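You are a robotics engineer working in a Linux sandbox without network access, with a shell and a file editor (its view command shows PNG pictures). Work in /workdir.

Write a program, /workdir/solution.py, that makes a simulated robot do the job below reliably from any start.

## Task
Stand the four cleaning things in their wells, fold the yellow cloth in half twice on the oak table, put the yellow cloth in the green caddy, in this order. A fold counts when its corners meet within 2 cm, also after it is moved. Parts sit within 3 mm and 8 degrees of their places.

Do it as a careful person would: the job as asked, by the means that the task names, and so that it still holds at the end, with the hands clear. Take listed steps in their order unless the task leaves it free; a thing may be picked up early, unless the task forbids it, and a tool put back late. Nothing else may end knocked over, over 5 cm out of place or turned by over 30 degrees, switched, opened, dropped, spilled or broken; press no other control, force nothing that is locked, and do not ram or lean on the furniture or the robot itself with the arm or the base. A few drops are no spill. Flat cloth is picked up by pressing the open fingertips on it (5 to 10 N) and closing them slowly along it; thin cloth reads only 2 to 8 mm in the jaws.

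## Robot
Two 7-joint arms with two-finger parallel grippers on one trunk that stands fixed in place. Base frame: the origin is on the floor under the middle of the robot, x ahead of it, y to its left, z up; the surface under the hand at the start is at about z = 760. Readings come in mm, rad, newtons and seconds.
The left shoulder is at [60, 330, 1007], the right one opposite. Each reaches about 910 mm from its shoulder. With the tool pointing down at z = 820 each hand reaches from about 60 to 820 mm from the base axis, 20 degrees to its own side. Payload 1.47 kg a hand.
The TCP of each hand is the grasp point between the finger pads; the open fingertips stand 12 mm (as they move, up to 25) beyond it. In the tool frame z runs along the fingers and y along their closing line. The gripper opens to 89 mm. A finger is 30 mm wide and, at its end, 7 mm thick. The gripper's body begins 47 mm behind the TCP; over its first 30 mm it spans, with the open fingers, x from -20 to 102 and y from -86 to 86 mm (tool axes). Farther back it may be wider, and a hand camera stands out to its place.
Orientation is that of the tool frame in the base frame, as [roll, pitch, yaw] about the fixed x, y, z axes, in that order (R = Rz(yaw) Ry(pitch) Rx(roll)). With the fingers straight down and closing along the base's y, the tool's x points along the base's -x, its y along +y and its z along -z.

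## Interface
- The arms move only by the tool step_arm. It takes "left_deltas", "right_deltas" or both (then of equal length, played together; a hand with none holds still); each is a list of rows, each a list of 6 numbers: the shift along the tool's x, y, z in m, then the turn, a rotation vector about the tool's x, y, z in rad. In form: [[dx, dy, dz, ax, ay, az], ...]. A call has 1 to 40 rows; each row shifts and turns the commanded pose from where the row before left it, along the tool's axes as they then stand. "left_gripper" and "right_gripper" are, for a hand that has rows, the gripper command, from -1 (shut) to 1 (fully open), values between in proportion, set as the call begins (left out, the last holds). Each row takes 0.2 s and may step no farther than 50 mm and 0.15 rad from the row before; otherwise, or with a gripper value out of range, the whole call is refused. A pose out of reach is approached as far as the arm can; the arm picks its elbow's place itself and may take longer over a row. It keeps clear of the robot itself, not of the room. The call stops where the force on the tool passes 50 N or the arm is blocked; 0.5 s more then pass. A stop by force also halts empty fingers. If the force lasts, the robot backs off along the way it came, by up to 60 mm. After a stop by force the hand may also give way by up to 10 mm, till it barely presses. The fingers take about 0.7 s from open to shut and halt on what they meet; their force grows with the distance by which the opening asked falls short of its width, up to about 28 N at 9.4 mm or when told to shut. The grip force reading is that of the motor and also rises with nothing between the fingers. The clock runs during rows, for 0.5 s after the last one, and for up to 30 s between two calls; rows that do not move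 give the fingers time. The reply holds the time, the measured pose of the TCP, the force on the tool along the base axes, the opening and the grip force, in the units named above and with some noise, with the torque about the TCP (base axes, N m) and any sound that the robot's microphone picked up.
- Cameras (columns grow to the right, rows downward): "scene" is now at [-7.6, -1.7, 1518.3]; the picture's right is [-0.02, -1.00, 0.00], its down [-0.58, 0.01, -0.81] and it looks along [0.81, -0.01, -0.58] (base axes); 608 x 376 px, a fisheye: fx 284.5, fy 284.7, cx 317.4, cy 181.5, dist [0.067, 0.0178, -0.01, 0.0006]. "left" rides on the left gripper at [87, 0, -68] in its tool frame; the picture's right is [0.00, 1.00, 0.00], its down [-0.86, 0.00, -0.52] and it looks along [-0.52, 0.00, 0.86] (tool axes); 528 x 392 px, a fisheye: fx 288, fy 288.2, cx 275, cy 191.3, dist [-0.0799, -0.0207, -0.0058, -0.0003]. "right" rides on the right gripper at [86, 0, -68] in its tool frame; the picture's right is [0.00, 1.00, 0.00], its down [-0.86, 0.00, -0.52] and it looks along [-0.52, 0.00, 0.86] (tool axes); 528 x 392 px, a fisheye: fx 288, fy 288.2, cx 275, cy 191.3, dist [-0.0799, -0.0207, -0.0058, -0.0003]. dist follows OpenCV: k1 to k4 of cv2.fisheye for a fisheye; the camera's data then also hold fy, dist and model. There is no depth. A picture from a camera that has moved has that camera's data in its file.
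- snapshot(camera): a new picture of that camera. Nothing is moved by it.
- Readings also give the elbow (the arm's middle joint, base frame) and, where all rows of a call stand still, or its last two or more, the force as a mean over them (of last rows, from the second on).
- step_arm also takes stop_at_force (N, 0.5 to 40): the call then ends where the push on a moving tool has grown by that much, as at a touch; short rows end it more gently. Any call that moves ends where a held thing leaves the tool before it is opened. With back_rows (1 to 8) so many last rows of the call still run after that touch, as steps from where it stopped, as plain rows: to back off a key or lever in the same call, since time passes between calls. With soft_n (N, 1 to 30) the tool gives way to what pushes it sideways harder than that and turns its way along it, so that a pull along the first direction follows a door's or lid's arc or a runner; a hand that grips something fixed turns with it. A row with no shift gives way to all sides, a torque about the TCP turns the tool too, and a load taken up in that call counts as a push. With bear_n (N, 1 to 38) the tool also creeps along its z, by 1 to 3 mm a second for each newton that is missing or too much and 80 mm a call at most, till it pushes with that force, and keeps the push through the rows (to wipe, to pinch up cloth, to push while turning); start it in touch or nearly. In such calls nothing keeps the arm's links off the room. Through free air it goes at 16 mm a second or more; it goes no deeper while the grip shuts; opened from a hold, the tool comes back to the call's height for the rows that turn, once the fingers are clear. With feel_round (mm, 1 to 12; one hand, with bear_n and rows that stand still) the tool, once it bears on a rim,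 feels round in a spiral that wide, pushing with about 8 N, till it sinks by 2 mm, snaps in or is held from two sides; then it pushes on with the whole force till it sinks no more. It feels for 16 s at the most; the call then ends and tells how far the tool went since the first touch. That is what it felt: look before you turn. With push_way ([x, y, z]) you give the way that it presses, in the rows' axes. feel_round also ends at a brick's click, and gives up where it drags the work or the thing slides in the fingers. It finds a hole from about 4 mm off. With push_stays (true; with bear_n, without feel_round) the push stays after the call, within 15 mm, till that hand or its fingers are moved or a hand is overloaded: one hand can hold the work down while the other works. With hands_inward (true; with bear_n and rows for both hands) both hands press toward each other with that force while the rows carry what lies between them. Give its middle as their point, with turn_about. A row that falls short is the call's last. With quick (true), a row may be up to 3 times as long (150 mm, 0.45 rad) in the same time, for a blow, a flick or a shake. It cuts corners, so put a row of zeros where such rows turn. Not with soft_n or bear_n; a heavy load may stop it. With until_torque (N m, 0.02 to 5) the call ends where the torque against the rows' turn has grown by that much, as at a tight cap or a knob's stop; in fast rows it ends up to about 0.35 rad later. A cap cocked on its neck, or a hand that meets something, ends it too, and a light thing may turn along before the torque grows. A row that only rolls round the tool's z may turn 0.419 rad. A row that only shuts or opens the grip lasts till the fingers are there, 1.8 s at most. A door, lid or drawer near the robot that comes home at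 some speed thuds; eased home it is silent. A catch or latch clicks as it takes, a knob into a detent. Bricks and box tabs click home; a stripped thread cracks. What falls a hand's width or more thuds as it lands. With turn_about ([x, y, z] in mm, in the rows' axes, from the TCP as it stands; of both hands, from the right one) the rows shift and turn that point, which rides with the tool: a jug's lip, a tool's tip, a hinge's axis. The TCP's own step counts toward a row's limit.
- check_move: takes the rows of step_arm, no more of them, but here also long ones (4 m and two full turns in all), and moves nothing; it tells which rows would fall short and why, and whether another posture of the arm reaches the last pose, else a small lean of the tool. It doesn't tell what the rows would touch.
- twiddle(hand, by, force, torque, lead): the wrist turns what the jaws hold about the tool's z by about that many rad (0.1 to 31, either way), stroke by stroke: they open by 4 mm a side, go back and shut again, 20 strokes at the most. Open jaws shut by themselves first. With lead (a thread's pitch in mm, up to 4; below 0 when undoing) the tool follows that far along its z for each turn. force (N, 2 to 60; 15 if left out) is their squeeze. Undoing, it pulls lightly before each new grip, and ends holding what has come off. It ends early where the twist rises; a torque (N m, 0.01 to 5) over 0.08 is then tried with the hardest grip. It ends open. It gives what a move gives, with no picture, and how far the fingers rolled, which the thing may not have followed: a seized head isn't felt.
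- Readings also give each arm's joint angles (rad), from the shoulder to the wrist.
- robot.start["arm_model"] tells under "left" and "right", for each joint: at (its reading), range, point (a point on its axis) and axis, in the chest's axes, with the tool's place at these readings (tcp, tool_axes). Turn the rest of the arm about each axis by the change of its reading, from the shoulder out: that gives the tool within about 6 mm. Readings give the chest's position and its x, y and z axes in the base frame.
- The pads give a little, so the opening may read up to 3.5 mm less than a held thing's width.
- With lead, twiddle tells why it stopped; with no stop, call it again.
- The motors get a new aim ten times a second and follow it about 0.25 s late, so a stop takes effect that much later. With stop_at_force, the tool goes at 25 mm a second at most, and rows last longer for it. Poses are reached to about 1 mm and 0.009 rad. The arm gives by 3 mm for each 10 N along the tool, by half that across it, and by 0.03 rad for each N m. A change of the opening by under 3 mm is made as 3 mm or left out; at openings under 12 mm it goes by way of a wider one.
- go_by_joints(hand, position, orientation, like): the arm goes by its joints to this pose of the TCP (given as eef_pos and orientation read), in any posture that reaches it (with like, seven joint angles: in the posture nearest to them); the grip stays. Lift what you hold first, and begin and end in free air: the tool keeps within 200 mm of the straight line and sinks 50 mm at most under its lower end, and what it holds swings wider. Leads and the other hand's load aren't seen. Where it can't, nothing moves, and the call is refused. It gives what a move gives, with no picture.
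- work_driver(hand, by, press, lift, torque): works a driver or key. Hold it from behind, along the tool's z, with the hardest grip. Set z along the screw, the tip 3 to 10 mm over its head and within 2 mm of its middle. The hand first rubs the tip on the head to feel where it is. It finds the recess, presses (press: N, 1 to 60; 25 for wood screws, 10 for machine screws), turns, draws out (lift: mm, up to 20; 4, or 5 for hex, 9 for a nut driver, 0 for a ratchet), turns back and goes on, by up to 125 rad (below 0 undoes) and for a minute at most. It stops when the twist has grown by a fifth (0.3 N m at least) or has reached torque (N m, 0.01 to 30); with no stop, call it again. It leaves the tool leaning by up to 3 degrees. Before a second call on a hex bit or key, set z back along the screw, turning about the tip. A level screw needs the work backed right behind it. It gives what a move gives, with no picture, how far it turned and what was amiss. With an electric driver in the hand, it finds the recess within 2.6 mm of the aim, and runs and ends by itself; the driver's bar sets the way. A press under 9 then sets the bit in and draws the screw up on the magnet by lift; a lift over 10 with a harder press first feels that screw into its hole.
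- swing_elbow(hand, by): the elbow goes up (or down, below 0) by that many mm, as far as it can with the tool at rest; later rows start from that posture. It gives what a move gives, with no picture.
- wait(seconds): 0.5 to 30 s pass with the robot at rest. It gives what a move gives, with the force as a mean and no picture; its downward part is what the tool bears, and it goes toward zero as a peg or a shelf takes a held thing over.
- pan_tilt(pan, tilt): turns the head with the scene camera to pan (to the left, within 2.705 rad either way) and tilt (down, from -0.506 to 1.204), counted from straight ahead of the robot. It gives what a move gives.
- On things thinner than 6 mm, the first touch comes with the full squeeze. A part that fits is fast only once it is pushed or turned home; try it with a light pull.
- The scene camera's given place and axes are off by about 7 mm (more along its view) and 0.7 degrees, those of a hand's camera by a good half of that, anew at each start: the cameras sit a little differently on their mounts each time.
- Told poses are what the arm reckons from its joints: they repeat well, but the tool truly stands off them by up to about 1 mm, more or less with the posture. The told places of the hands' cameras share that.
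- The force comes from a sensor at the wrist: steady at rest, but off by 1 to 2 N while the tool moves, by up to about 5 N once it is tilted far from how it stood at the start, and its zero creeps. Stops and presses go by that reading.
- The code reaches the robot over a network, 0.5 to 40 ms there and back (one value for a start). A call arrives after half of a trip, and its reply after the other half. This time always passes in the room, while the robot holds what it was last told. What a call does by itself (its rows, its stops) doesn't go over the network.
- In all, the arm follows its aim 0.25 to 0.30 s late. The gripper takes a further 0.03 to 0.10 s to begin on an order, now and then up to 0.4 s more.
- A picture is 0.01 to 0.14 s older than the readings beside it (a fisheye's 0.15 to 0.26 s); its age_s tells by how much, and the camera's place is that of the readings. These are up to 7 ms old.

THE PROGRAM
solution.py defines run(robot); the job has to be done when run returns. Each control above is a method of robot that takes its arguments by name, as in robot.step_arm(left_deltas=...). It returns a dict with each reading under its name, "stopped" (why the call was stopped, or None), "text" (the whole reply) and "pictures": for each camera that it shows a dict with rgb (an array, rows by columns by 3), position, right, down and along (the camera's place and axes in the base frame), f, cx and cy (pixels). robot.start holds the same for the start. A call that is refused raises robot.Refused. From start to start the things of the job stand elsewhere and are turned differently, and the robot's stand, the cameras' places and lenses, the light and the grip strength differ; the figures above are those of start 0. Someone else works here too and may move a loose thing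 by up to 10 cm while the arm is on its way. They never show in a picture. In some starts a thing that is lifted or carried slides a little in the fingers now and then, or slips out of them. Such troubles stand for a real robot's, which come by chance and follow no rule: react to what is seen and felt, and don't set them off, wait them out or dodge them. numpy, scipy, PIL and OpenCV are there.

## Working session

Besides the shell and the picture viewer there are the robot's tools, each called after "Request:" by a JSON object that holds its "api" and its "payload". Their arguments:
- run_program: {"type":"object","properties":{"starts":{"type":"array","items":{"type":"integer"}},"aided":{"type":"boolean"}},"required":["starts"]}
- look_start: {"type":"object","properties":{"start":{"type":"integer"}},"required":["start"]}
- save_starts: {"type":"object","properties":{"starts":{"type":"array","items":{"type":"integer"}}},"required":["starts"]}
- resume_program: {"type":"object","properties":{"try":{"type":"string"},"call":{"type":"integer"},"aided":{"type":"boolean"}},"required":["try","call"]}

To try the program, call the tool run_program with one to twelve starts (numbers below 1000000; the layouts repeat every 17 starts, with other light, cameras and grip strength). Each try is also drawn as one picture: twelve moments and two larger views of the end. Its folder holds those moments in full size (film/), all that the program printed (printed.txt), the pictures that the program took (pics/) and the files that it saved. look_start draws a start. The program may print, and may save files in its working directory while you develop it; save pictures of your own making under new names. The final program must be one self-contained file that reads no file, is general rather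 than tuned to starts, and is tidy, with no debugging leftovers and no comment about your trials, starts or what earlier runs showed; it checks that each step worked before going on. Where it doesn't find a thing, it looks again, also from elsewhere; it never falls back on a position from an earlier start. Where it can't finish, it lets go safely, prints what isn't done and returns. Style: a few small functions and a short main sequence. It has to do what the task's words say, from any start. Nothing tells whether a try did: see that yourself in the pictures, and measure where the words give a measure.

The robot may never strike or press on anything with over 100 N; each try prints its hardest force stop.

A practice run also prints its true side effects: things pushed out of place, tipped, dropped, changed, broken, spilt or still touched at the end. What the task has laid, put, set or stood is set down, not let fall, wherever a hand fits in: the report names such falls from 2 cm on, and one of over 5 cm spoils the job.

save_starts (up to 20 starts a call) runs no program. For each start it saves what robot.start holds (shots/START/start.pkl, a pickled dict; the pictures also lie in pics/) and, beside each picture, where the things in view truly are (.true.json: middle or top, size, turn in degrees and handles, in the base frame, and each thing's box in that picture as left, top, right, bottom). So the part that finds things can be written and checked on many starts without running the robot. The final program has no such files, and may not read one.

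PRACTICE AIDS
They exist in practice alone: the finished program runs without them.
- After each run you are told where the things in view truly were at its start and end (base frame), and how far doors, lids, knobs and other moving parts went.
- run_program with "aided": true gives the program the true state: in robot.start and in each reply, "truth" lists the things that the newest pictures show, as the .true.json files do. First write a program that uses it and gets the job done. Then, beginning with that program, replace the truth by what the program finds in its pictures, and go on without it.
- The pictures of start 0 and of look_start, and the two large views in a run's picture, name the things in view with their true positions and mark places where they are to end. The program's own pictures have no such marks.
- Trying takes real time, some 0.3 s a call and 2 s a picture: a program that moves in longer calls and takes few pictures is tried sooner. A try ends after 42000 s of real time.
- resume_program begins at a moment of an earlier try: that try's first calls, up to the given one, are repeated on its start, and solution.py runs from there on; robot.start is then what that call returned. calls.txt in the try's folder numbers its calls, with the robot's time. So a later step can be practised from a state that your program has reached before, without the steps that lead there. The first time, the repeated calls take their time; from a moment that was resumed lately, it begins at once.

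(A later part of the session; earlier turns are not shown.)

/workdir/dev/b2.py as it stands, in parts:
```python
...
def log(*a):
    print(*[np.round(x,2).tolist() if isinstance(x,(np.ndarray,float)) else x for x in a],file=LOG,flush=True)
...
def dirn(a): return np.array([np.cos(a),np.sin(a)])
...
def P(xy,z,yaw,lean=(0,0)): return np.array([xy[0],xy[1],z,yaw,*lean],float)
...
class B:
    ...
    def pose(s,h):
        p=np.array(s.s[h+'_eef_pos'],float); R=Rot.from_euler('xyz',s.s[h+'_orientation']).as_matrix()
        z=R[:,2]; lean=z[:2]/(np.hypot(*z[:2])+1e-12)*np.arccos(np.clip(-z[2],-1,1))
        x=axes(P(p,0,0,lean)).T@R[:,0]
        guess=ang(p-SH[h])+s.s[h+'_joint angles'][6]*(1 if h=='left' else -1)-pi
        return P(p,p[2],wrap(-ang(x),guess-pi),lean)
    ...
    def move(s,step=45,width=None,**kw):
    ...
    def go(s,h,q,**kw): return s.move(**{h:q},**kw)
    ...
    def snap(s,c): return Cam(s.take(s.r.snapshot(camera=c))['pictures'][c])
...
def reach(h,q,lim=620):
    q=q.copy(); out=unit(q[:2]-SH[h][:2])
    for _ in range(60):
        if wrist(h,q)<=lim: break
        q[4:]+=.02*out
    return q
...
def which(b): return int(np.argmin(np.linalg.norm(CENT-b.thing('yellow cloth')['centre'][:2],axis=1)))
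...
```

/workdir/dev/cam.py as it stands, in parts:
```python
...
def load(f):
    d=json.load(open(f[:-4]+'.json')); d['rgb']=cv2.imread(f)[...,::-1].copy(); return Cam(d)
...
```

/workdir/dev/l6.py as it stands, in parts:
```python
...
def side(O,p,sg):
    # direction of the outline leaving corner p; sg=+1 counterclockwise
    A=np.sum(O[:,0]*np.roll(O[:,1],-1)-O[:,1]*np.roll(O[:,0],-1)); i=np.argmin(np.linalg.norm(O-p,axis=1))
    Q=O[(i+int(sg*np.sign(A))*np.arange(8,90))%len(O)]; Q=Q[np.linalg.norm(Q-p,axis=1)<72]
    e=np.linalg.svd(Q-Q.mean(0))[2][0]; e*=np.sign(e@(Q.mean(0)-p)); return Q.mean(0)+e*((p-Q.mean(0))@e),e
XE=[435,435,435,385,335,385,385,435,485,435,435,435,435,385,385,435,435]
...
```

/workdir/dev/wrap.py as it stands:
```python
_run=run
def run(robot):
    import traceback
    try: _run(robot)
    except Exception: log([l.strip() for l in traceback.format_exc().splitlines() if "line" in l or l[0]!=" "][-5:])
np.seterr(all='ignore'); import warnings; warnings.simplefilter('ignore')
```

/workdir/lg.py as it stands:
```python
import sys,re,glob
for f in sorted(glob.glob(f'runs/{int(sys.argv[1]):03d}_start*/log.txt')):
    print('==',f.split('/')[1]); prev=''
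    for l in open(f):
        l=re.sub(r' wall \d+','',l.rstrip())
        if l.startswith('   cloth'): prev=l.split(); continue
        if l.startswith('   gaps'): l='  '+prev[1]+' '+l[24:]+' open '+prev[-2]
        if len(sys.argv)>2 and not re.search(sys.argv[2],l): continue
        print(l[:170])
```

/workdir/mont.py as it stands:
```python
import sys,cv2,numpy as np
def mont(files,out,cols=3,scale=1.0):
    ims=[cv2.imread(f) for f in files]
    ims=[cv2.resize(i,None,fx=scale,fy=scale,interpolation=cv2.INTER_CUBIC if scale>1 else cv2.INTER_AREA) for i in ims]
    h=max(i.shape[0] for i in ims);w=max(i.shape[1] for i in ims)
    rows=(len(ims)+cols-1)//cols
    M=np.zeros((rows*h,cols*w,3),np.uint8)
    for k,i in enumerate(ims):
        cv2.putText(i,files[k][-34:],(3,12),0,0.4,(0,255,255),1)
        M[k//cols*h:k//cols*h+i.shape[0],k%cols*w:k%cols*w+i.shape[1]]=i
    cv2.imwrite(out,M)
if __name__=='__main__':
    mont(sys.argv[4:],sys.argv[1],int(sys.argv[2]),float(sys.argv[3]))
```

View /workdir/v/a.png

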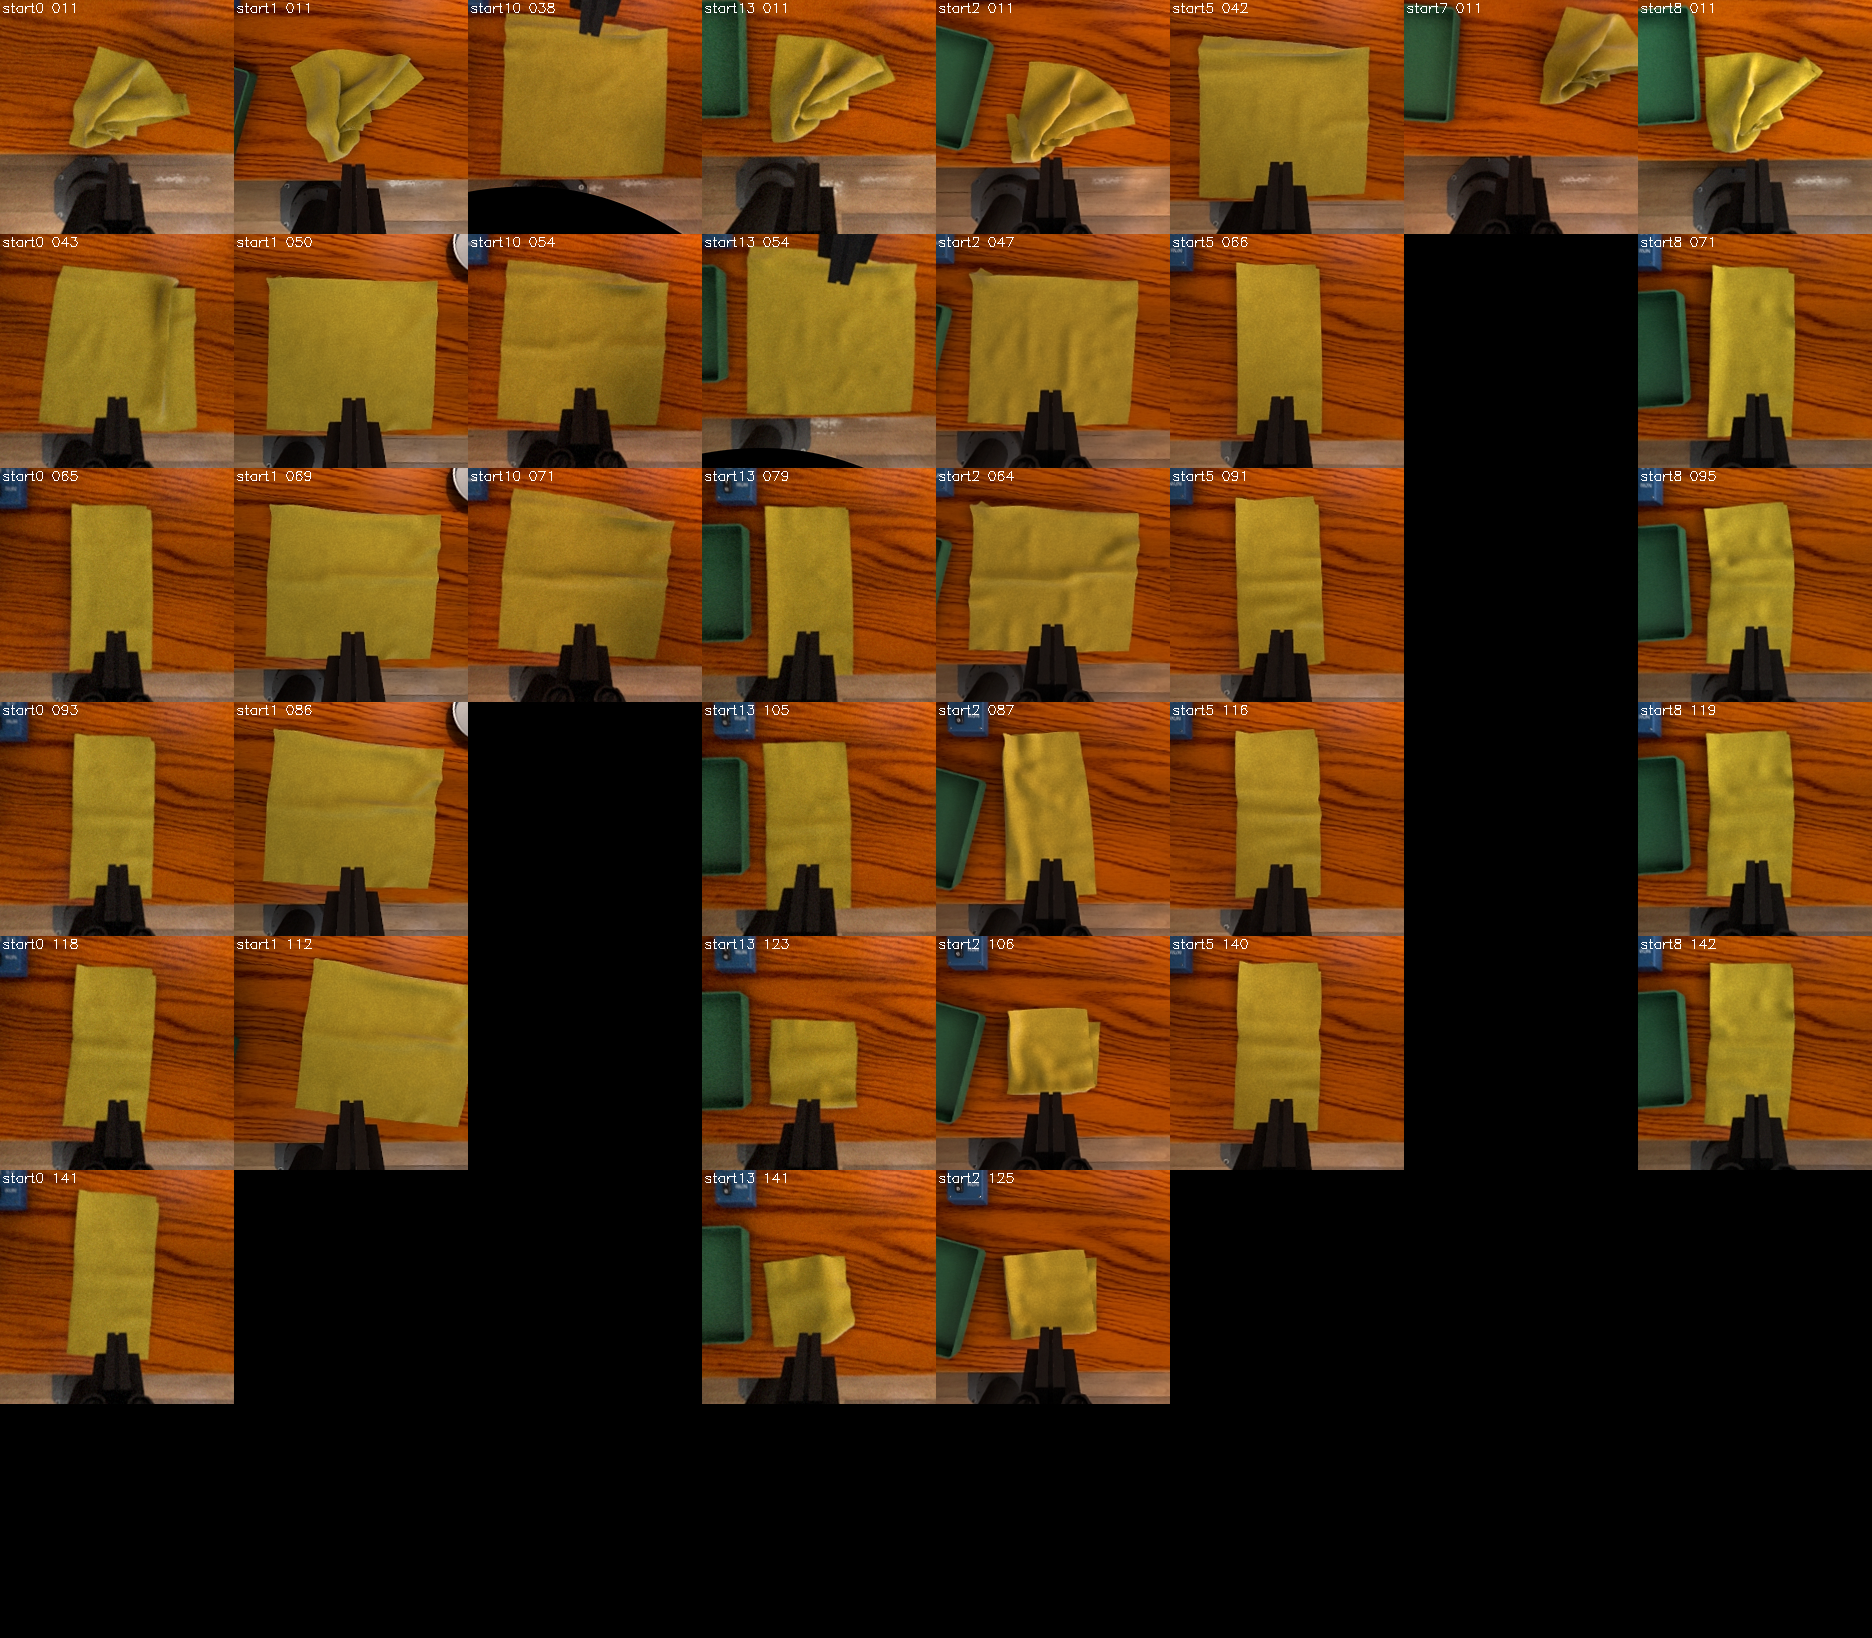

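View /workdir/runs/018_start13/film.png

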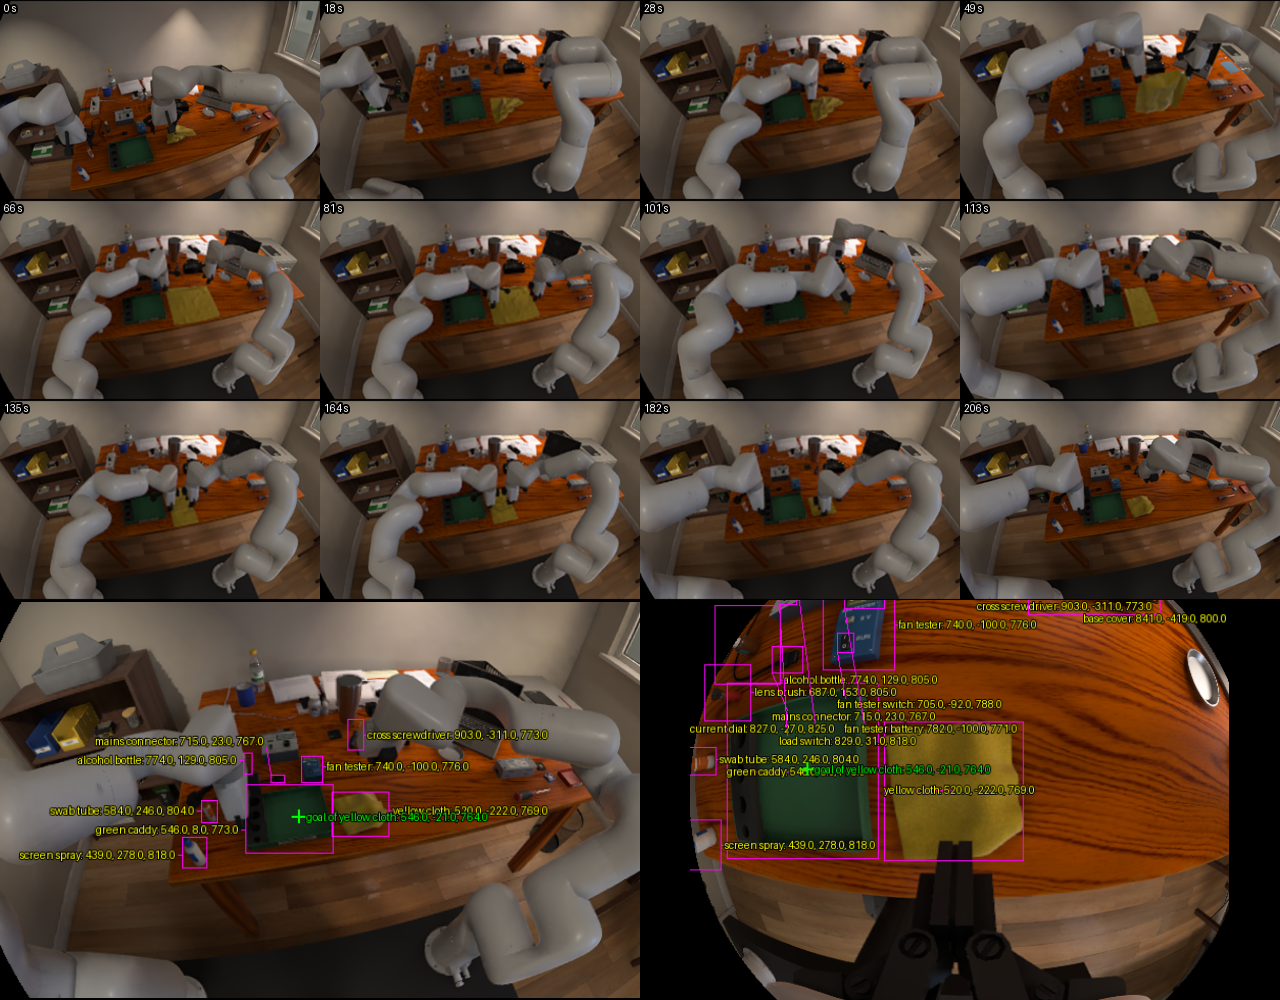

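```bash
cd /workdir; ls runs/018_start13/pics runs/018_start0/pics runs/018_start8/pics | tr '\n' ' '; python lg.py 18 ' shut|level|lean|legs' | grep -A14 -E 'start10|start1$' | cut -c1-200 | head -40
```

```text
runs/018_start0/pics: 000_left.json 000_left.png 000_right.json 000_right.png 000_scene.json 000_scene.png 004_right.json 004_right.png 011_right.json 011_right.png 023_right.json 023_right.png 043_right.json 043_right.png 065_right.json 065_right.png 077_right.json 077_right.png 078_left.json 078_left.png 093_right.json 093_right.png 104_right.json 104_right.png 105_left.json 105_left.png 118_right.json 118_right.png 127_right.json 127_right.png 128_left.json 128_left.png 141_right.json 141_right.png  runs/018_start13/pics: 000_left.json 000_left.png 000_right.json 000_right.png 000_scene.json 000_scene.png 004_right.json 004_right.png 011_right.json 011_right.png 024_right.json 024_right.png 054_right.json 054_right.png 079_right.json 079_right.png 090_right.json 090_right.png 091_left.json 091_left.png 105_right.json 105_right.png 114_right.json 114_right.png 115_left.json 115_left.png 123_right.json 123_right.png 133_right.json 133_right.png 135_right.json 135_right.png 136_scene.json 136_scene.png 141_right.json 141_right.png  runs/018_start8/pics: 000_left.json 000_left.png 000_right.json 000_right.png 000_scene.json 000_scene.png 004_right.json 004_right.png 011_right.json 011_right.png 021_right.json 021_right.png 048_right.json 048_right.png 071_right.json 071_right.png 080_right.json 080_right.png 081_left.json 081_left.png 095_right.json 095_right.png 105_right.json 105_right.png 106_left.json 106_left.png 119_right.json 119_right.png 128_right.json 128_right.png 129_left.json 129_left.png 142_right.json 142_right.png == 018_start1
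  level [[-0.15], [-0.0]] [7.9]
 shut [[546, -101, 766], [530, -181, 761], [610, -302, 761], [616, -74, 760]] 0.29 l[606, -83, 785] F7.8 w3.2 g4.2 t 30.0
  level [[0.08], [-0.07]] [7.4]
 shut [[546, -102, 770], [529, -181, 761], [602, -287, 760], [607, -85, 770]] 0.29 r[598, -276, 786] F7.4 w2.3 g28.2 t 40.4
  level [[-0.05, -0.12], [-0.04, -0.09], [0.07, 0.07]] [7.8, 8.2]
 shut [[465, -116, 761], [464, -409, 763], [677, -418, 761], [708, -141, 761]] 0.8 l[586, -129, 785] F8.6 w5.6 g4.0 r[592, -409, 786] F8.2 w2.9 g7.5 t 78.2
== legs {'left': 2.3, 'right': 2.9} [115.74, 128.31]
  level [[-0.08, -0.05], [-0.02, -0.05]] [7.9, 7.8]
 shut [[478, -116, 761], [475, -411, 762], [666, -424, 761], [712, -152, 761]] 0.77 l[599, -126, 785] F8.2 w4.9 g4.0 r[596, -415, 787] F8.0 w2.9 g6.4 t 103.8
== legs {'left': 2.3, 'right': 2.9} [118.09, 126.98]
  lean left 0.04
  level [[-0.16, -0.23], [-0.02, -0.03]] [7.8, 8.8]
 shut [[497, -112, 761], [481, -404, 763], [671, -428, 761], [729, -158, 761]] 0.77 l[616, -130, 786] F7.4 w4.9 g3.8 r[606, -411, 787] F8.0 w3.6 g2.7 t 130.7
== legs {'left': 2.3, 'right': 2.3} [117.14, 125.71]
--
== 018_start10
  lean left 0.08
  level [[-0.07], [-0.02]] [8.0]
 shut [[583, -129, 772], [535, -189, 761], [580, -312, 761], [648, -106, 761]] 0.26 l[636, -123, 788] F8.4 w2.4 g28.0 t 16.9
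  level [[0.07], [0.01]] [8.1]
 shut [[583, -132, 772], [535, -189, 761], [578, -297, 760], [638, -114, 764]] 0.26 r[582, -283, 786] F8.3 w2.4 g28.0 t 26.5
  level [[-0.04, -0.05]] [7.7, 7.7]
 shut [[466, -49, 761], [459, -342, 762], [673, -350, 761], [725, -62, 761]] 0.86 l[584, -65, 787] F8.6 w2.9 g12.0 r[587, -337, 786] F7.9 w2.9 g10.6 t 63.7
== legs {'left': 2.9, 'right': 2.9} [118.01, 127.76]
  level [[-0.09, -0.11], [-0.02, 0.01]] [7.8, 8.1]
 shut [[476, -52, 761], [472, -343, 762], [672, -356, 761], [736, -71, 761]] 0.82 l[596, -70, 787] F8.6 w3.6 g3.5 r[588, -342, 786] F8.0 w2.9 g6.8 t 89.0
== legs {'left': 2.4, 'right': 2.9} [118.87, 113.81]
  level [[-0.2, -0.32], [-0.03, 0.06]] [7.2, 8.4]
 shut [[489, -48, 761], [467, -340, 762], [673, -364, 761], [749, -80, 761]] 0.85 l[608, -72, 787] F9.2 w3.1 g4.9 r[592, -349, 786] F6.9 w2.9 g28.0 t 113.8
== legs {'left': 2.9, 'right': 2.9} [119.32, 126.07]
```

```bash
cd /workdir; r=runs/018_start; python mont.py v/a.png 4 0.9 ${r}0/pics/077_right.png ${r}0/pics/078_left.png ${r}0/pics/104_right.png ${r}0/pics/105_left.png ${r}13/pics/090_right.png ${r}13/pics/091_left.png ${r}13/pics/114_right.png ${r}13/pics/115_left.png ${r}8/pics/080_right.png ${r}8/pics/081_left.png ${r}13/pics/135_right.png ${r}13/pics/136_scene.png
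```

```text
(no output)
```

View /workdir/v/a.png

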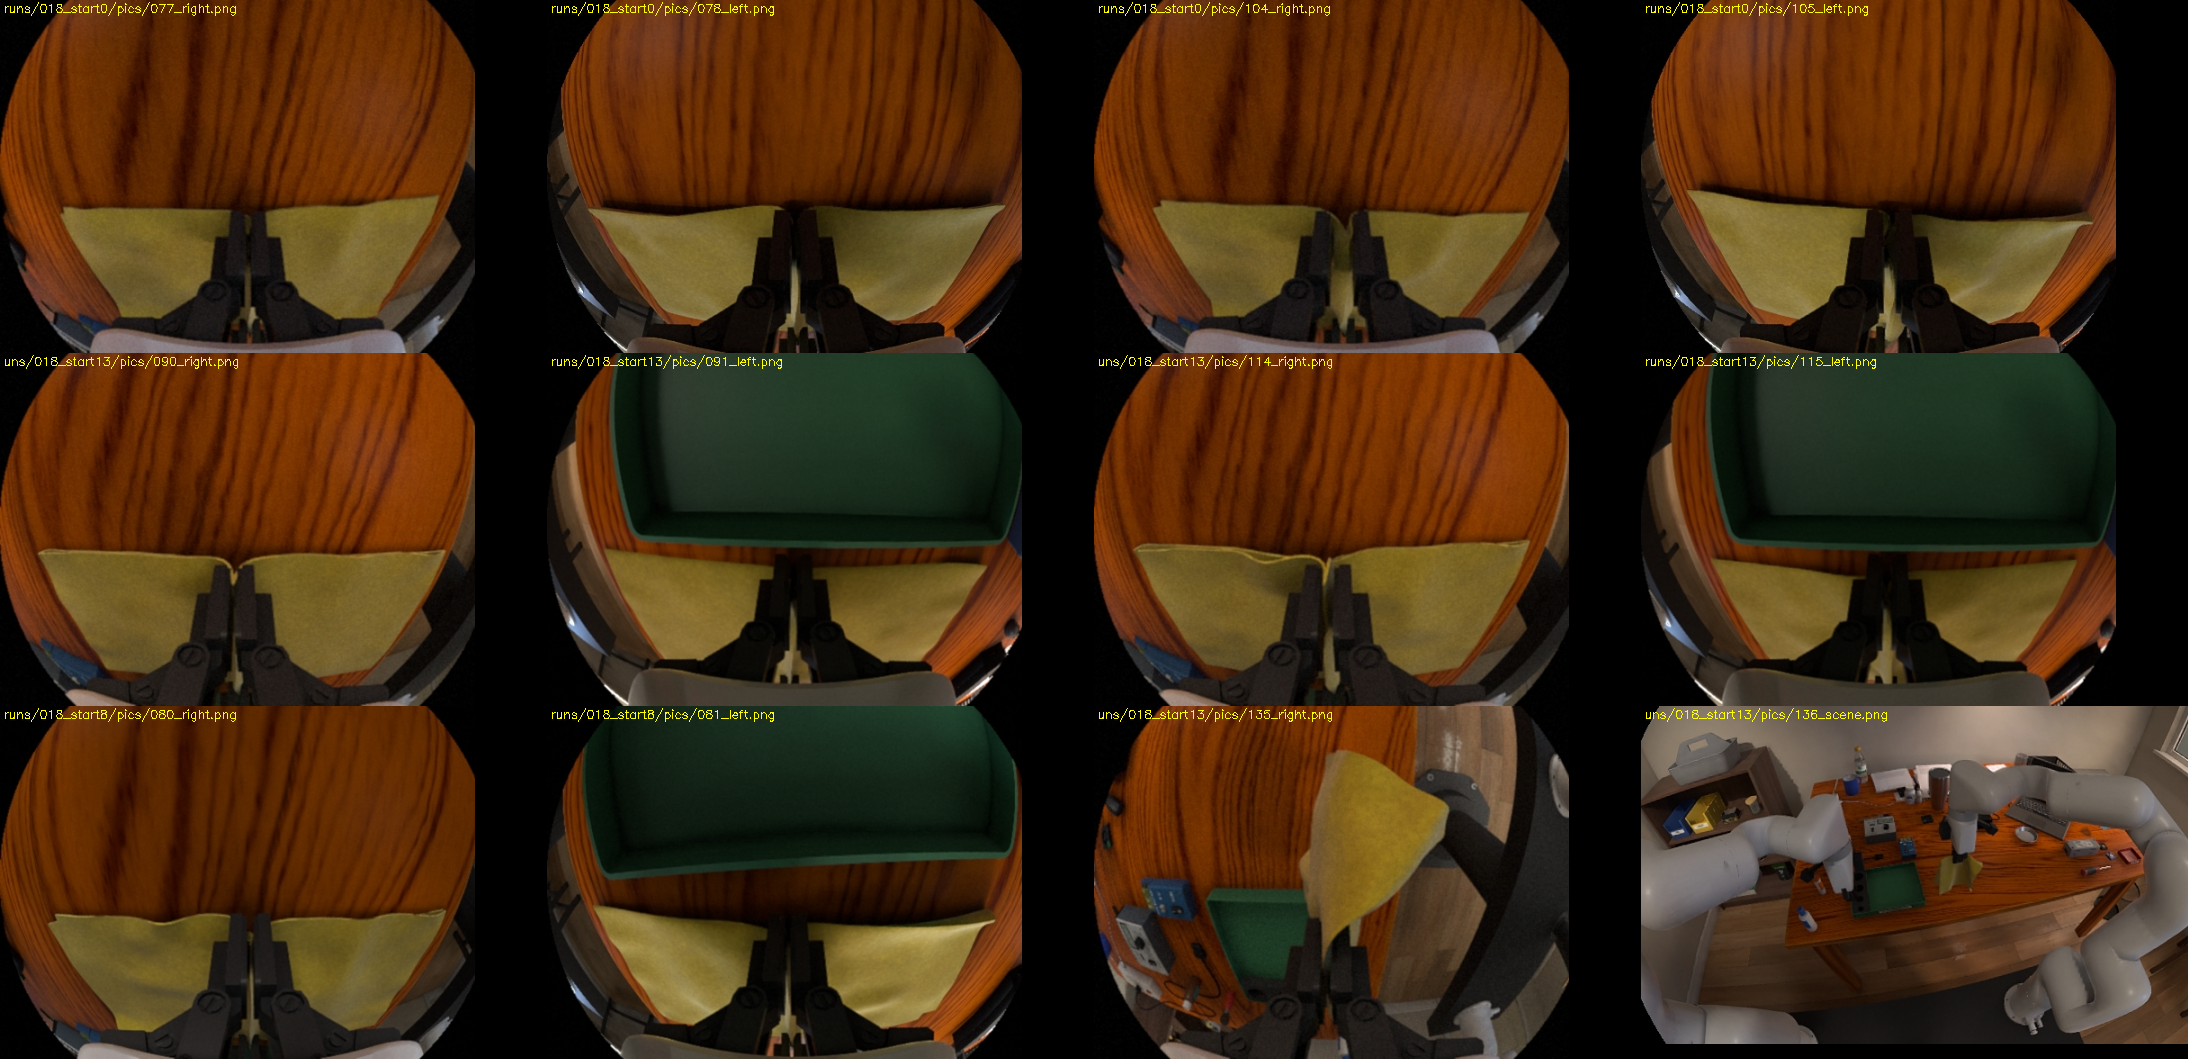

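```bash
cd /workdir
python - <<'E'
import json,glob,pickle,numpy as np
for f in sorted(glob.glob('shots/0/*.json')+glob.glob('shots/0/*/*.true.json')): print(f)
t=json.load(open(glob.glob('shots/0/**/*scene*.true.json',recursive=True)[0]))
t=t if isinstance(t,list) else t.get('things',t)
for x in t:
    if any(k in x['name'] for k in('caddy','spray','alcohol','swab','brush','well','goal')): print(x)
s=pickle.load(open('shots/0/start.pkl','rb')); print(s['arm_model']['left'])
E
cat runs/018_start7/log.txt | cut -c1-200
```

```text
shots/0/pics/000_left.true.json
shots/0/pics/000_right.true.json
shots/0/pics/000_scene.true.json
{'name': 'green caddy', 'centre': [556.0, 246.0, 773.0], 'size': [252.0, 192.0, 26.0], 'yaw': -87.0, 'tilt': 0, 'foot_top_z': [760.0, 786.0], 'box': [190, 242, 279, 303]}
{'name': 'screen spray', 'centre': [718.0, 230.0, 818.0], 'size': [36.0, 36.0, 116.0], 'yaw': 180.0, 'tilt': 0, 'foot_top_z': [760.0, 876.0], 'box': [242, 213, 255, 241]}
{'name': 'alcohol bottle', 'centre': [601.0, 478.0, 805.0], 'size': [30.0, 30.0, 90.0], 'yaw': -126.0, 'tilt': 0, 'foot_top_z': [760.0, 850.0], 'box': [166, 241, 181, 264]}
{'name': 'swab tube', 'centre': [761.0, 455.0, 804.0], 'size': [25.0, 25.0, 88.0], 'yaw': 131.0, 'tilt': 0, 'foot_top_z': [760.0, 848.0], 'box': [187, 209, 198, 231]}
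{'name': 'lens brush', 'centre': [615.0, 419.0, 805.0], 'size': [21.0, 21.0, 90.0], 'yaw': -114.0, 'tilt': 0, 'foot_top_z': [760.0, 850.0], 'box': [184, 240, 197, 260]}
{'name': 'green caddy', 'top': [557.0, 217.0, 764.0], 'size': [186.0, 184.0], 'yaw': -87.0}
{'at': [-1.49261, -0.37734, 1.03638, 1.92981, 0.3255, 1.41983, 2.60019], 'range': [[-3.05433, 3.05433], [-2.02458, 2.05949], [-3.05433, 3.05433], [-0.05236, 3.15905], [-3.05433, 3.05433], [-1.65806, 3.10669], [-3.05433, 3.05433]], 'point': [[60.0, 330.0, 0.0], [60.0, 330.0, 0.0], [51.6, 222.4, 272.4], [98.6, 243.6, 282.2], [411.3, 402.0, 303.1], [411.3, 402.0, 303.1], [476.4, 441.1, 206.0]], 'axis': [[0.0, 0.0, -1.0], [-0.9969, 0.0781, 0.0], [0.0288, 0.3673, -0.9297], [-0.4452, 0.8374, 0.317], [-0.848, -0.508, 0.151], [-0.5138, 0.8579, 0.0009], [0.0011, -0.0005, 1.0]], 'slides': [False, False, False, False, False, False, False], 'tcp': [476.2, 441.2, 56.2], 'tool_axes': [[-1.0, 0.0017, 0.0011], [0.0017, 1.0, 0.0004], [-0.0011, 0.0005, -1.0]]}
xe 435 yl -111.39
heap [[617, -236, 761], [557, -301, 761], [596, -440, 761], [692, -270, 761]] 0.25 l[400, 330, 1050] F0.4 w0.0 g19.0 r[578, -306, 1000] F0.7 w0.0 g20.0 t 8.8 wall 23
lobe [551.24, -238.55] [-86.24, 117.16]
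 dragged [[618, -236, 761], [557, -301, 761], [596, -440, 761], [699, -270, 761]] 0.26 r[465, -121, 785] F5.4 w0.0 g19.8 t 14.7 wall 50
  lean left 0.6
  hem left [670.15, -265.08] 162.54
SHORT left [-1.7, -0.39, 47.91, -0.01, 0.29, -0.28] 
['File "solution.py", line 241, in spread', 'File "solution.py", line 225, in hem', 'File "solution.py", line 175, in pinch', 'File "solution.py", line 149, in mv', '<run_path>.Fail: short']
```

```bash
cd /workdir; python - <<'E'
import json,glob,numpy as np
for k in range(17):
    T={}
    for f in glob.glob(f'shots/{k}/**/*.true.json',recursive=True):
        t=json.load(open(f)); t=t if isinstance(t,list) else t.get('things',t)
        for x in t:
            if 'centre' in x: T.setdefault(x['name'],x)
    print(k,'cad',np.round(T['green caddy']['centre'][:2]).astype(int),round(T['green caddy']['yaw']),*[n.split()[1][:5]+str(np.round(T[n]['centre'][:2]).astype(int)) if n in T else '--' for n in('screen spray','alcohol bottle','swab tube','lens brush')])
E
python mont.py v/a.png 3 1.0 shots/0/pics/000_left.png shots/1/pics/000_left.png shots/5/pics/000_left.png shots/0/pics/000_scene.png shots/1/pics/000_scene.png shots/5/pics/000_scene.png
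```

```text
0 cad [556 246] -87 spray[718 230] bottl[601 478] tube[761 455] brush[615 419]
1 cad [561 137] 74 spray[745 388] bottl[471 366] tube[521 478] brush[592 329]
2 cad [591  18] -105 spray[544 333] bottl[539 224] tube[726 286] brush[788 270]
3 cad [554 147] -94 spray[693 365] bottl[568 331] tube[456 327] brush[595 384]
4 cad [454 161] -90 spray[701 235] bottl[397 371] tube[456 377] brush[696 388]
5 cad [532 247] -172 spray[577 442] bottl[724 472] tube[482 467] brush[716 394]
6 cad [534  80] -98 spray[402 386] bottl[500 369] tube[550 303] brush[695 321]
7 cad [597  51] -94 spray[697 237] bottl[568 318] tube[778 268] brush[610 215]
8 cad [640 100] -86 spray[625 379] bottl[735 457] tube[537 500] brush[742 324]
9 cad [589  88] -104 spray[508 404] bottl[564 286] tube[493 274] brush[748 409]
10 cad [552 147] -91 spray[729 434] bottl[712 151] tube[567 341] brush[691 222]
11 cad [575 162] 114 spray[506 408] bottl[600 359] tube[781 446] brush[683 392]
12 cad [568 -21] -81 spray[751 321] bottl[546 352] tube[536 206] brush[669 215]
13 cad [546   8] -89 spray[439 278] bottl[774 129] tube[584 246] brush[687 153]
14 cad [554   6] 180 spray[444 238] bottl[561 195] tube[701 206] brush[645 172]
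15 cad [571  46] -87 spray[623 341] bottl[567 255] tube[761 267] brush[802 322]
16 cad [585 153] -90 spray[722 419] bottl[572 388] tube[737 303] brush[657 381]
```

View /workdir/v/a.png

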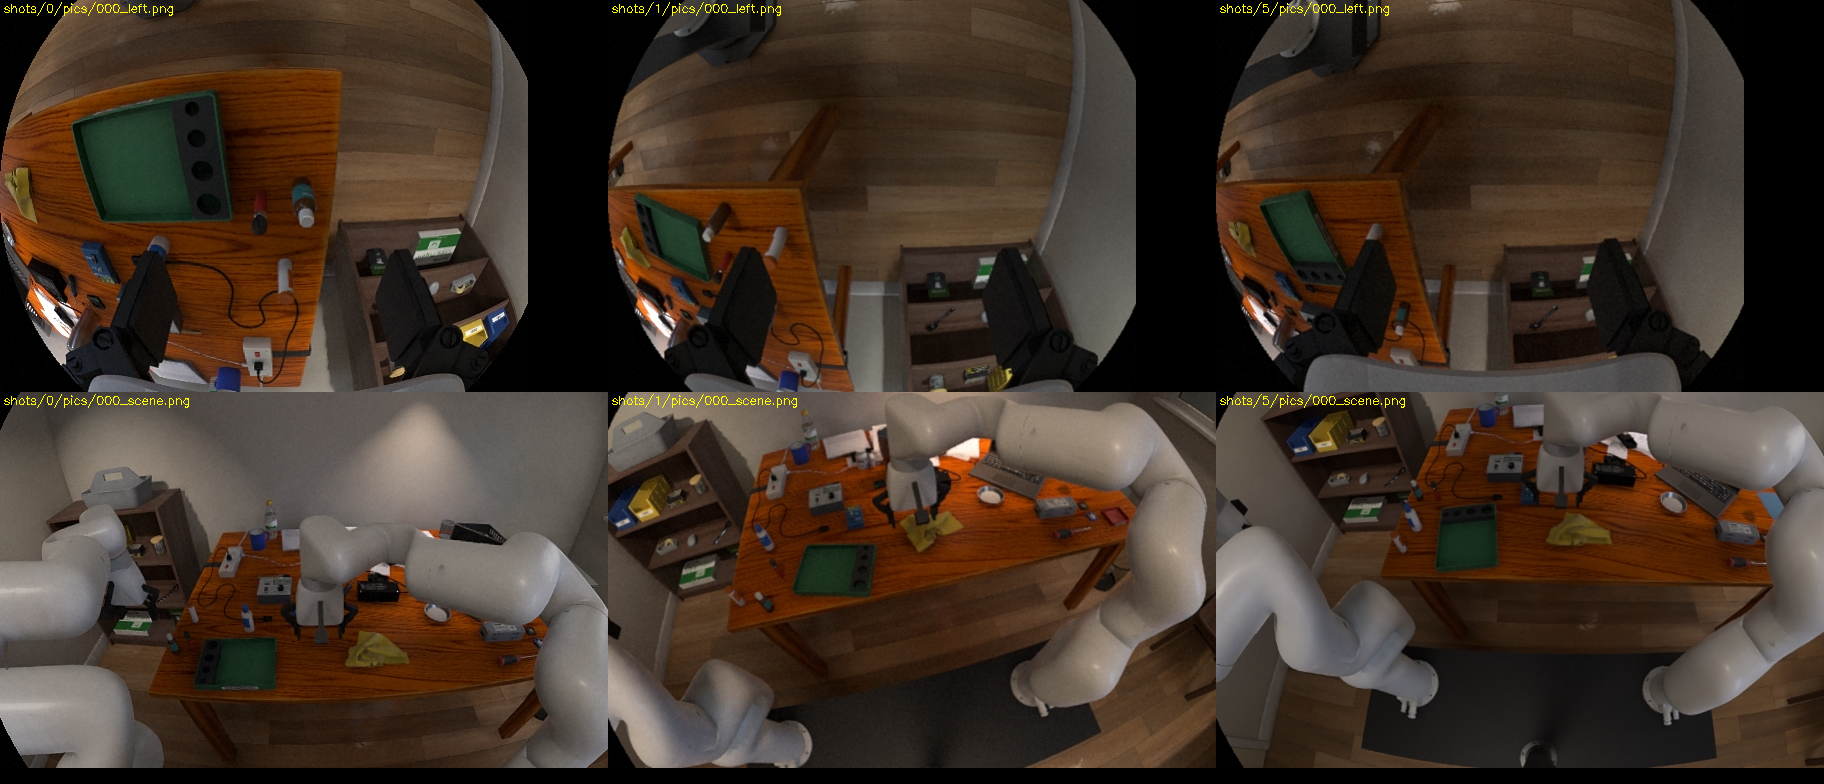

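```bash
cd /workdir; cat > dev/e16.py <<'E'
NAMES=('screen spray','alcohol bottle','swab tube','lens brush')
def run(robot):
    b=B(robot); k=which(b); xe=XE[k]; T={x['name']:x for x in reversed(b.truth)}
    robot.pan_tilt(pan=.35,tilt=.85)
    b.move(left=P([330,480],1100,-pi),right=P([450,-330],1050,-pi),width=0); b.snap('scene')
    T.update({x['name']:x for x in reversed(b.truth)})
    c=np.array(T['green caddy']['centre'][:2]); a=np.radians(T['green caddy']['yaw']); w=c-94*dirn(a)
    def L(p,z,yaw,lean=0,wd=0):
        b.go('left',reach('left',P(p,z,yaw,-lean*dirn(yaw))),width=wd); b.snap('left')
    L([560,300],1100,-pi,.4); L(w-[40,0],1000,-pi,.4); L(w-[60,0],930,-pi); L(w-[0,60],930,-pi/2); L(w-[0,-60],930,-1.5*pi); L(w+[60,0],930,-2*pi+.1);  L([600,300],1100,-2*pi+.15,.4)
    T.update({x['name']:x for x in reversed(b.truth)})
    for n in NAMES:
        p=np.array(T[n]['centre'][:2]); L(p-[40,0],930,-pi,0,70)
    b.go('left',P([xe+20,0],950,-1.5*pi),width=60)
    for az,ln,y in((-.4,1.1,-120),(-.4,1.35,-120),(0,1.2,-120),(-.7,1.2,-200)):
        q=P([xe-45,y],775,-1.5*pi+az,ln*dirn(az)); h=q+[0,0,120,0,0,0]
        b.go('left',[h,q]); log(az,ln,b.pose('left')-q,b.s['left_joint angles'],b.s['left_elbow'],b.s['left_contact_force'],b.s['t']); b.snap('left'); b.go('left',h)
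    b.snap('scene')
E
cat dev/b2.py dev/cam.py dev/l6.py dev/e16.py dev/wrap.py > solution.py
```

```text
(no output)
```

Request:
{"api": "run_program", "payload": {"starts": [4,8,13,11], "aided": true}}

```text
start 4: the program ran to its end; ended at 53 s after 39 calls; force stops 0; side effects: none; picture: runs/019_start4/film.png
truly, at the start (base frame, mm): green caddy middle [454.0, 161.0, 773.0], turned -90.0 degrees; screen spray middle [701.0, 235.0, 818.0], turned 43.0 degrees; alcohol bottle middle [397.0, 371.0, 805.0], turned -63.0 degrees; swab tube middle [456.0, 377.0, 804.0], turned -136.0 degrees; lens brush middle [696.0, 388.0, 805.0], turned -99.0 degrees; yellow cloth middle [473.0, -270.0, 777.0], its own corners [[504.0, -208.0, 761.0], [432.0, -256.0, 761.0], [405.0, -385.0, 761.0], [579.0, -250.0, 761.0]], 27% lying open; green caddy top [454.0, 132.0, 764.0], turned -90.0 degrees; mains connector middle [665.0, 123.0, 767.0], turned 0.0 degrees; fan tester switch middle [655.0, 8.0, 788.0], turned to -9.0 degrees (shut -9.0, open 9.0); fan tester middle [690.0, 0.0, 776.0], turned -90.0 degrees; load switch middle [779.0, 131.0, 818.0], turned to -9.0 degrees (shut -9.0, open 9.0)
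truly, at the end (base frame, mm): green caddy middle [454.0, 161.0, 773.0], turned -90.0 degrees; screen spray middle [701.0, 235.0, 818.0], turned 43.0 degrees; alcohol bottle middle [397.0, 371.0, 805.0], turned -63.0 degrees; swab tube middle [456.0, 377.0, 804.0], turned -136.0 degrees; lens brush middle [696.0, 388.0, 805.0], turned -99.0 degrees; yellow cloth middle [473.0, -270.0, 777.0], its own corners [[504.0, -208.0, 761.0], [432.0, -256.0, 761.0], [405.0, -385.0, 761.0], [579.0, -250.0, 761.0]], 27% lying open; green caddy top [454.0, 132.0, 764.0], turned -90.0 degrees; parts dish middle [665.0, -540.0, 770.0], turned -90.0 degrees; base cover middle [791.0, -319.0, 800.0], turned -94.0 degrees; fan tester switch middle [655.0, 8.0, 788.0], turned to -9.0 degrees (shut -9.0, open 9.0); power brick middle [791.0, -325.0, 780.0], turned -94.0 degrees; cover screw middle [515.0, -688.0, 799.0], turned -94.0 degrees
truly, parts that move: fan tester switch turns from -9 (shut) to 9 (open) degrees: -9 at the start, -9 to -9 on the way, -9 at the end; load switch turns from -9 (shut) to 9 (open) degrees: -9 at the start, -9 to -9 on the way, -9 at the end; current dial turns from 0 (shut) to 240 (open) degrees: -0 at the start, -0 to -0 on the way, -0 at the end

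start 8: the program ran to its end; ended at 57 s after 39 calls; force stops 0; side effects: none; picture: runs/019_start8/film.png
truly, at the start (base frame, mm): green caddy middle [640.0, 100.0, 773.0], turned -86.0 degrees; screen spray middle [625.0, 379.0, 818.0], turned 126.0 degrees; alcohol bottle middle [735.0, 457.0, 805.0], turned -103.0 degrees; swab tube middle [537.0, 500.0, 804.0], turned 22.0 degrees; lens brush middle [742.0, 324.0, 805.0], turned -67.0 degrees; yellow cloth middle [684.0, -161.0, 776.0], its own corners [[696.0, -92.0, 765.0], [648.0, -161.0, 761.0], [686.0, -289.0, 767.0], [781.0, -112.0, 761.0]], 25% lying open; green caddy top [642.0, 71.0, 764.0], turned -86.0 degrees
truly, at the end (base frame, mm): green caddy middle [640.0, 100.0, 773.0], turned -86.0 degrees; screen spray middle [625.0, 379.0, 818.0], turned 126.0 degrees; yellow cloth middle [684.0, -161.0, 776.0], its own corners [[696.0, -92.0, 765.0], [648.0, -161.0, 761.0], [686.0, -289.0, 767.0], [781.0, -112.0, 761.0]], 25% lying open; green caddy top [642.0, 71.0, 764.0], turned -86.0 degrees
truly, parts that move: fan tester switch turns from -9 (shut) to 9 (open) degrees: -9 at the start, -9 to -9 on the way, -9 at the end; load switch turns from -9 (shut) to 9 (open) degrees: -9 at the start, -9 to -9 on the way, -9 at the end; current dial turns from 0 (shut) to 240 (open) degrees: -0 at the start, -0 to -0 on the way, -0 at the end

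start 13: the program ran to its end; ended at 60 s after 39 calls; force stops 0; side effects: none; picture: runs/019_start13/film.png
truly, at the start (base frame, mm): green caddy middle [546.0, 8.0, 773.0], turned -89.0 degrees; screen spray middle [439.0, 278.0, 818.0], turned 171.0 degrees; alcohol bottle middle [774.0, 129.0, 805.0], turned 175.0 degrees; swab tube middle [584.0, 246.0, 804.0], turned 39.0 degrees; lens brush middle [687.0, 153.0, 805.0], turned -61.0 degrees; yellow cloth middle [590.0, -317.0, 776.0], its own corners [[612.0, -248.0, 761.0], [553.0, -302.0, 761.0], [550.0, -438.0, 761.0], [698.0, -287.0, 761.0]], 27% lying open; green caddy top [546.0, -21.0, 764.0], turned -89.0 degrees; fan tester switch middle [705.0, -92.0, 788.0], turned to -9.0 degrees (shut -9.0, open 9.0); fan tester middle [740.0, -100.0, 776.0], turned -90.0 degrees; mains connector middle [715.0, 23.0, 767.0], turned 0.0 degrees; fan tester battery middle [782.0, -100.0, 771.0], turned -90.0 degrees
truly, at the end (base frame, mm): green caddy middle [546.0, 8.0, 773.0], turned -89.0 degrees; screen spray middle [439.0, 278.0, 818.0], turned 171.0 degrees; alcohol bottle middle [774.0, 129.0, 805.0], turned 175.0 degrees; swab tube middle [584.0, 246.0, 804.0], turned 39.0 degrees; lens brush middle [687.0, 153.0, 805.0], turned -61.0 degrees; yellow cloth middle [590.0, -317.0, 776.0], its own corners [[612.0, -248.0, 761.0], [553.0, -302.0, 761.0], [550.0, -438.0, 761.0], [698.0, -287.0, 761.0]], 27% lying open; green caddy top [546.0, -21.0, 764.0], turned -89.0 degrees; fan tester switch middle [705.0, -92.0, 788.0], turned to -9.0 degrees (shut -9.0, open 9.0); fan tester middle [740.0, -100.0, 776.0], turned -90.0 degrees
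truly, parts that move: fan tester switch turns from -9 (shut) to 9 (open) degrees: -9 at the start, -9 to -9 on the way, -9 at the end; load switch turns from -9 (shut) to 9 (open) degrees: -9 at the start, -9 to -9 on the way, -9 at the end; current dial turns from 0 (shut) to 240 (open) degrees: -0 at the start, -0 to -0 on the way, -0 at the end

start 11: the program ran to its end; ended at 55 s after 39 calls; force stops 0; side effects: none; picture: runs/019_start11/film.png
truly, at the start (base frame, mm): green caddy middle [575.0, 162.0, 773.0], turned 114.0 degrees; screen spray middle [506.0, 408.0, 818.0], turned -118.0 degrees; alcohol bottle middle [600.0, 359.0, 805.0], turned -151.0 degrees; swab tube middle [781.0, 446.0, 804.0], turned 82.0 degrees; lens brush middle [683.0, 392.0, 805.0], turned -90.0 degrees; yellow cloth middle [594.0, -161.0, 776.0], its own corners [[600.0, -96.0, 771.0], [562.0, -157.0, 761.0], [595.0, -280.0, 761.0], [678.0, -93.0, 761.0]], 25% lying open; green caddy top [563.0, 188.0, 764.0], turned 114.0 degrees
truly, at the end (base frame, mm): green caddy middle [575.0, 162.0, 773.0], turned 114.0 degrees; screen spray middle [506.0, 408.0, 818.0], turned -118.0 degrees; yellow cloth middle [594.0, -161.0, 776.0], its own corners [[600.0, -96.0, 771.0], [562.0, -157.0, 761.0], [595.0, -280.0, 761.0], [678.0, -93.0, 761.0]], 25% lying open; green caddy top [563.0, 188.0, 764.0], turned 114.0 degrees; fan tester switch middle [755.0, 8.0, 788.0], turned to -9.0 degrees (shut -9.0, open 9.0)
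truly, parts that move: fan tester switch turns from -9 (shut) to 9 (open) degrees: -9 at the start, -9 to -9 on the way, -9 at the end; current dial turns from 0 (shut) to 240 (open) degrees: -0 at the start, -0 to -0 on the way, -0 at the end; load switch turns from -9 (shut) to 9 (open) degrees: -9 at the start, -9 to -9 on the way, -9 at the end; quiet fan rotor turns from 0 (shut) to 360 (open) degrees: 0 at the start, 0 to 0 on the way, 0 at the end
```

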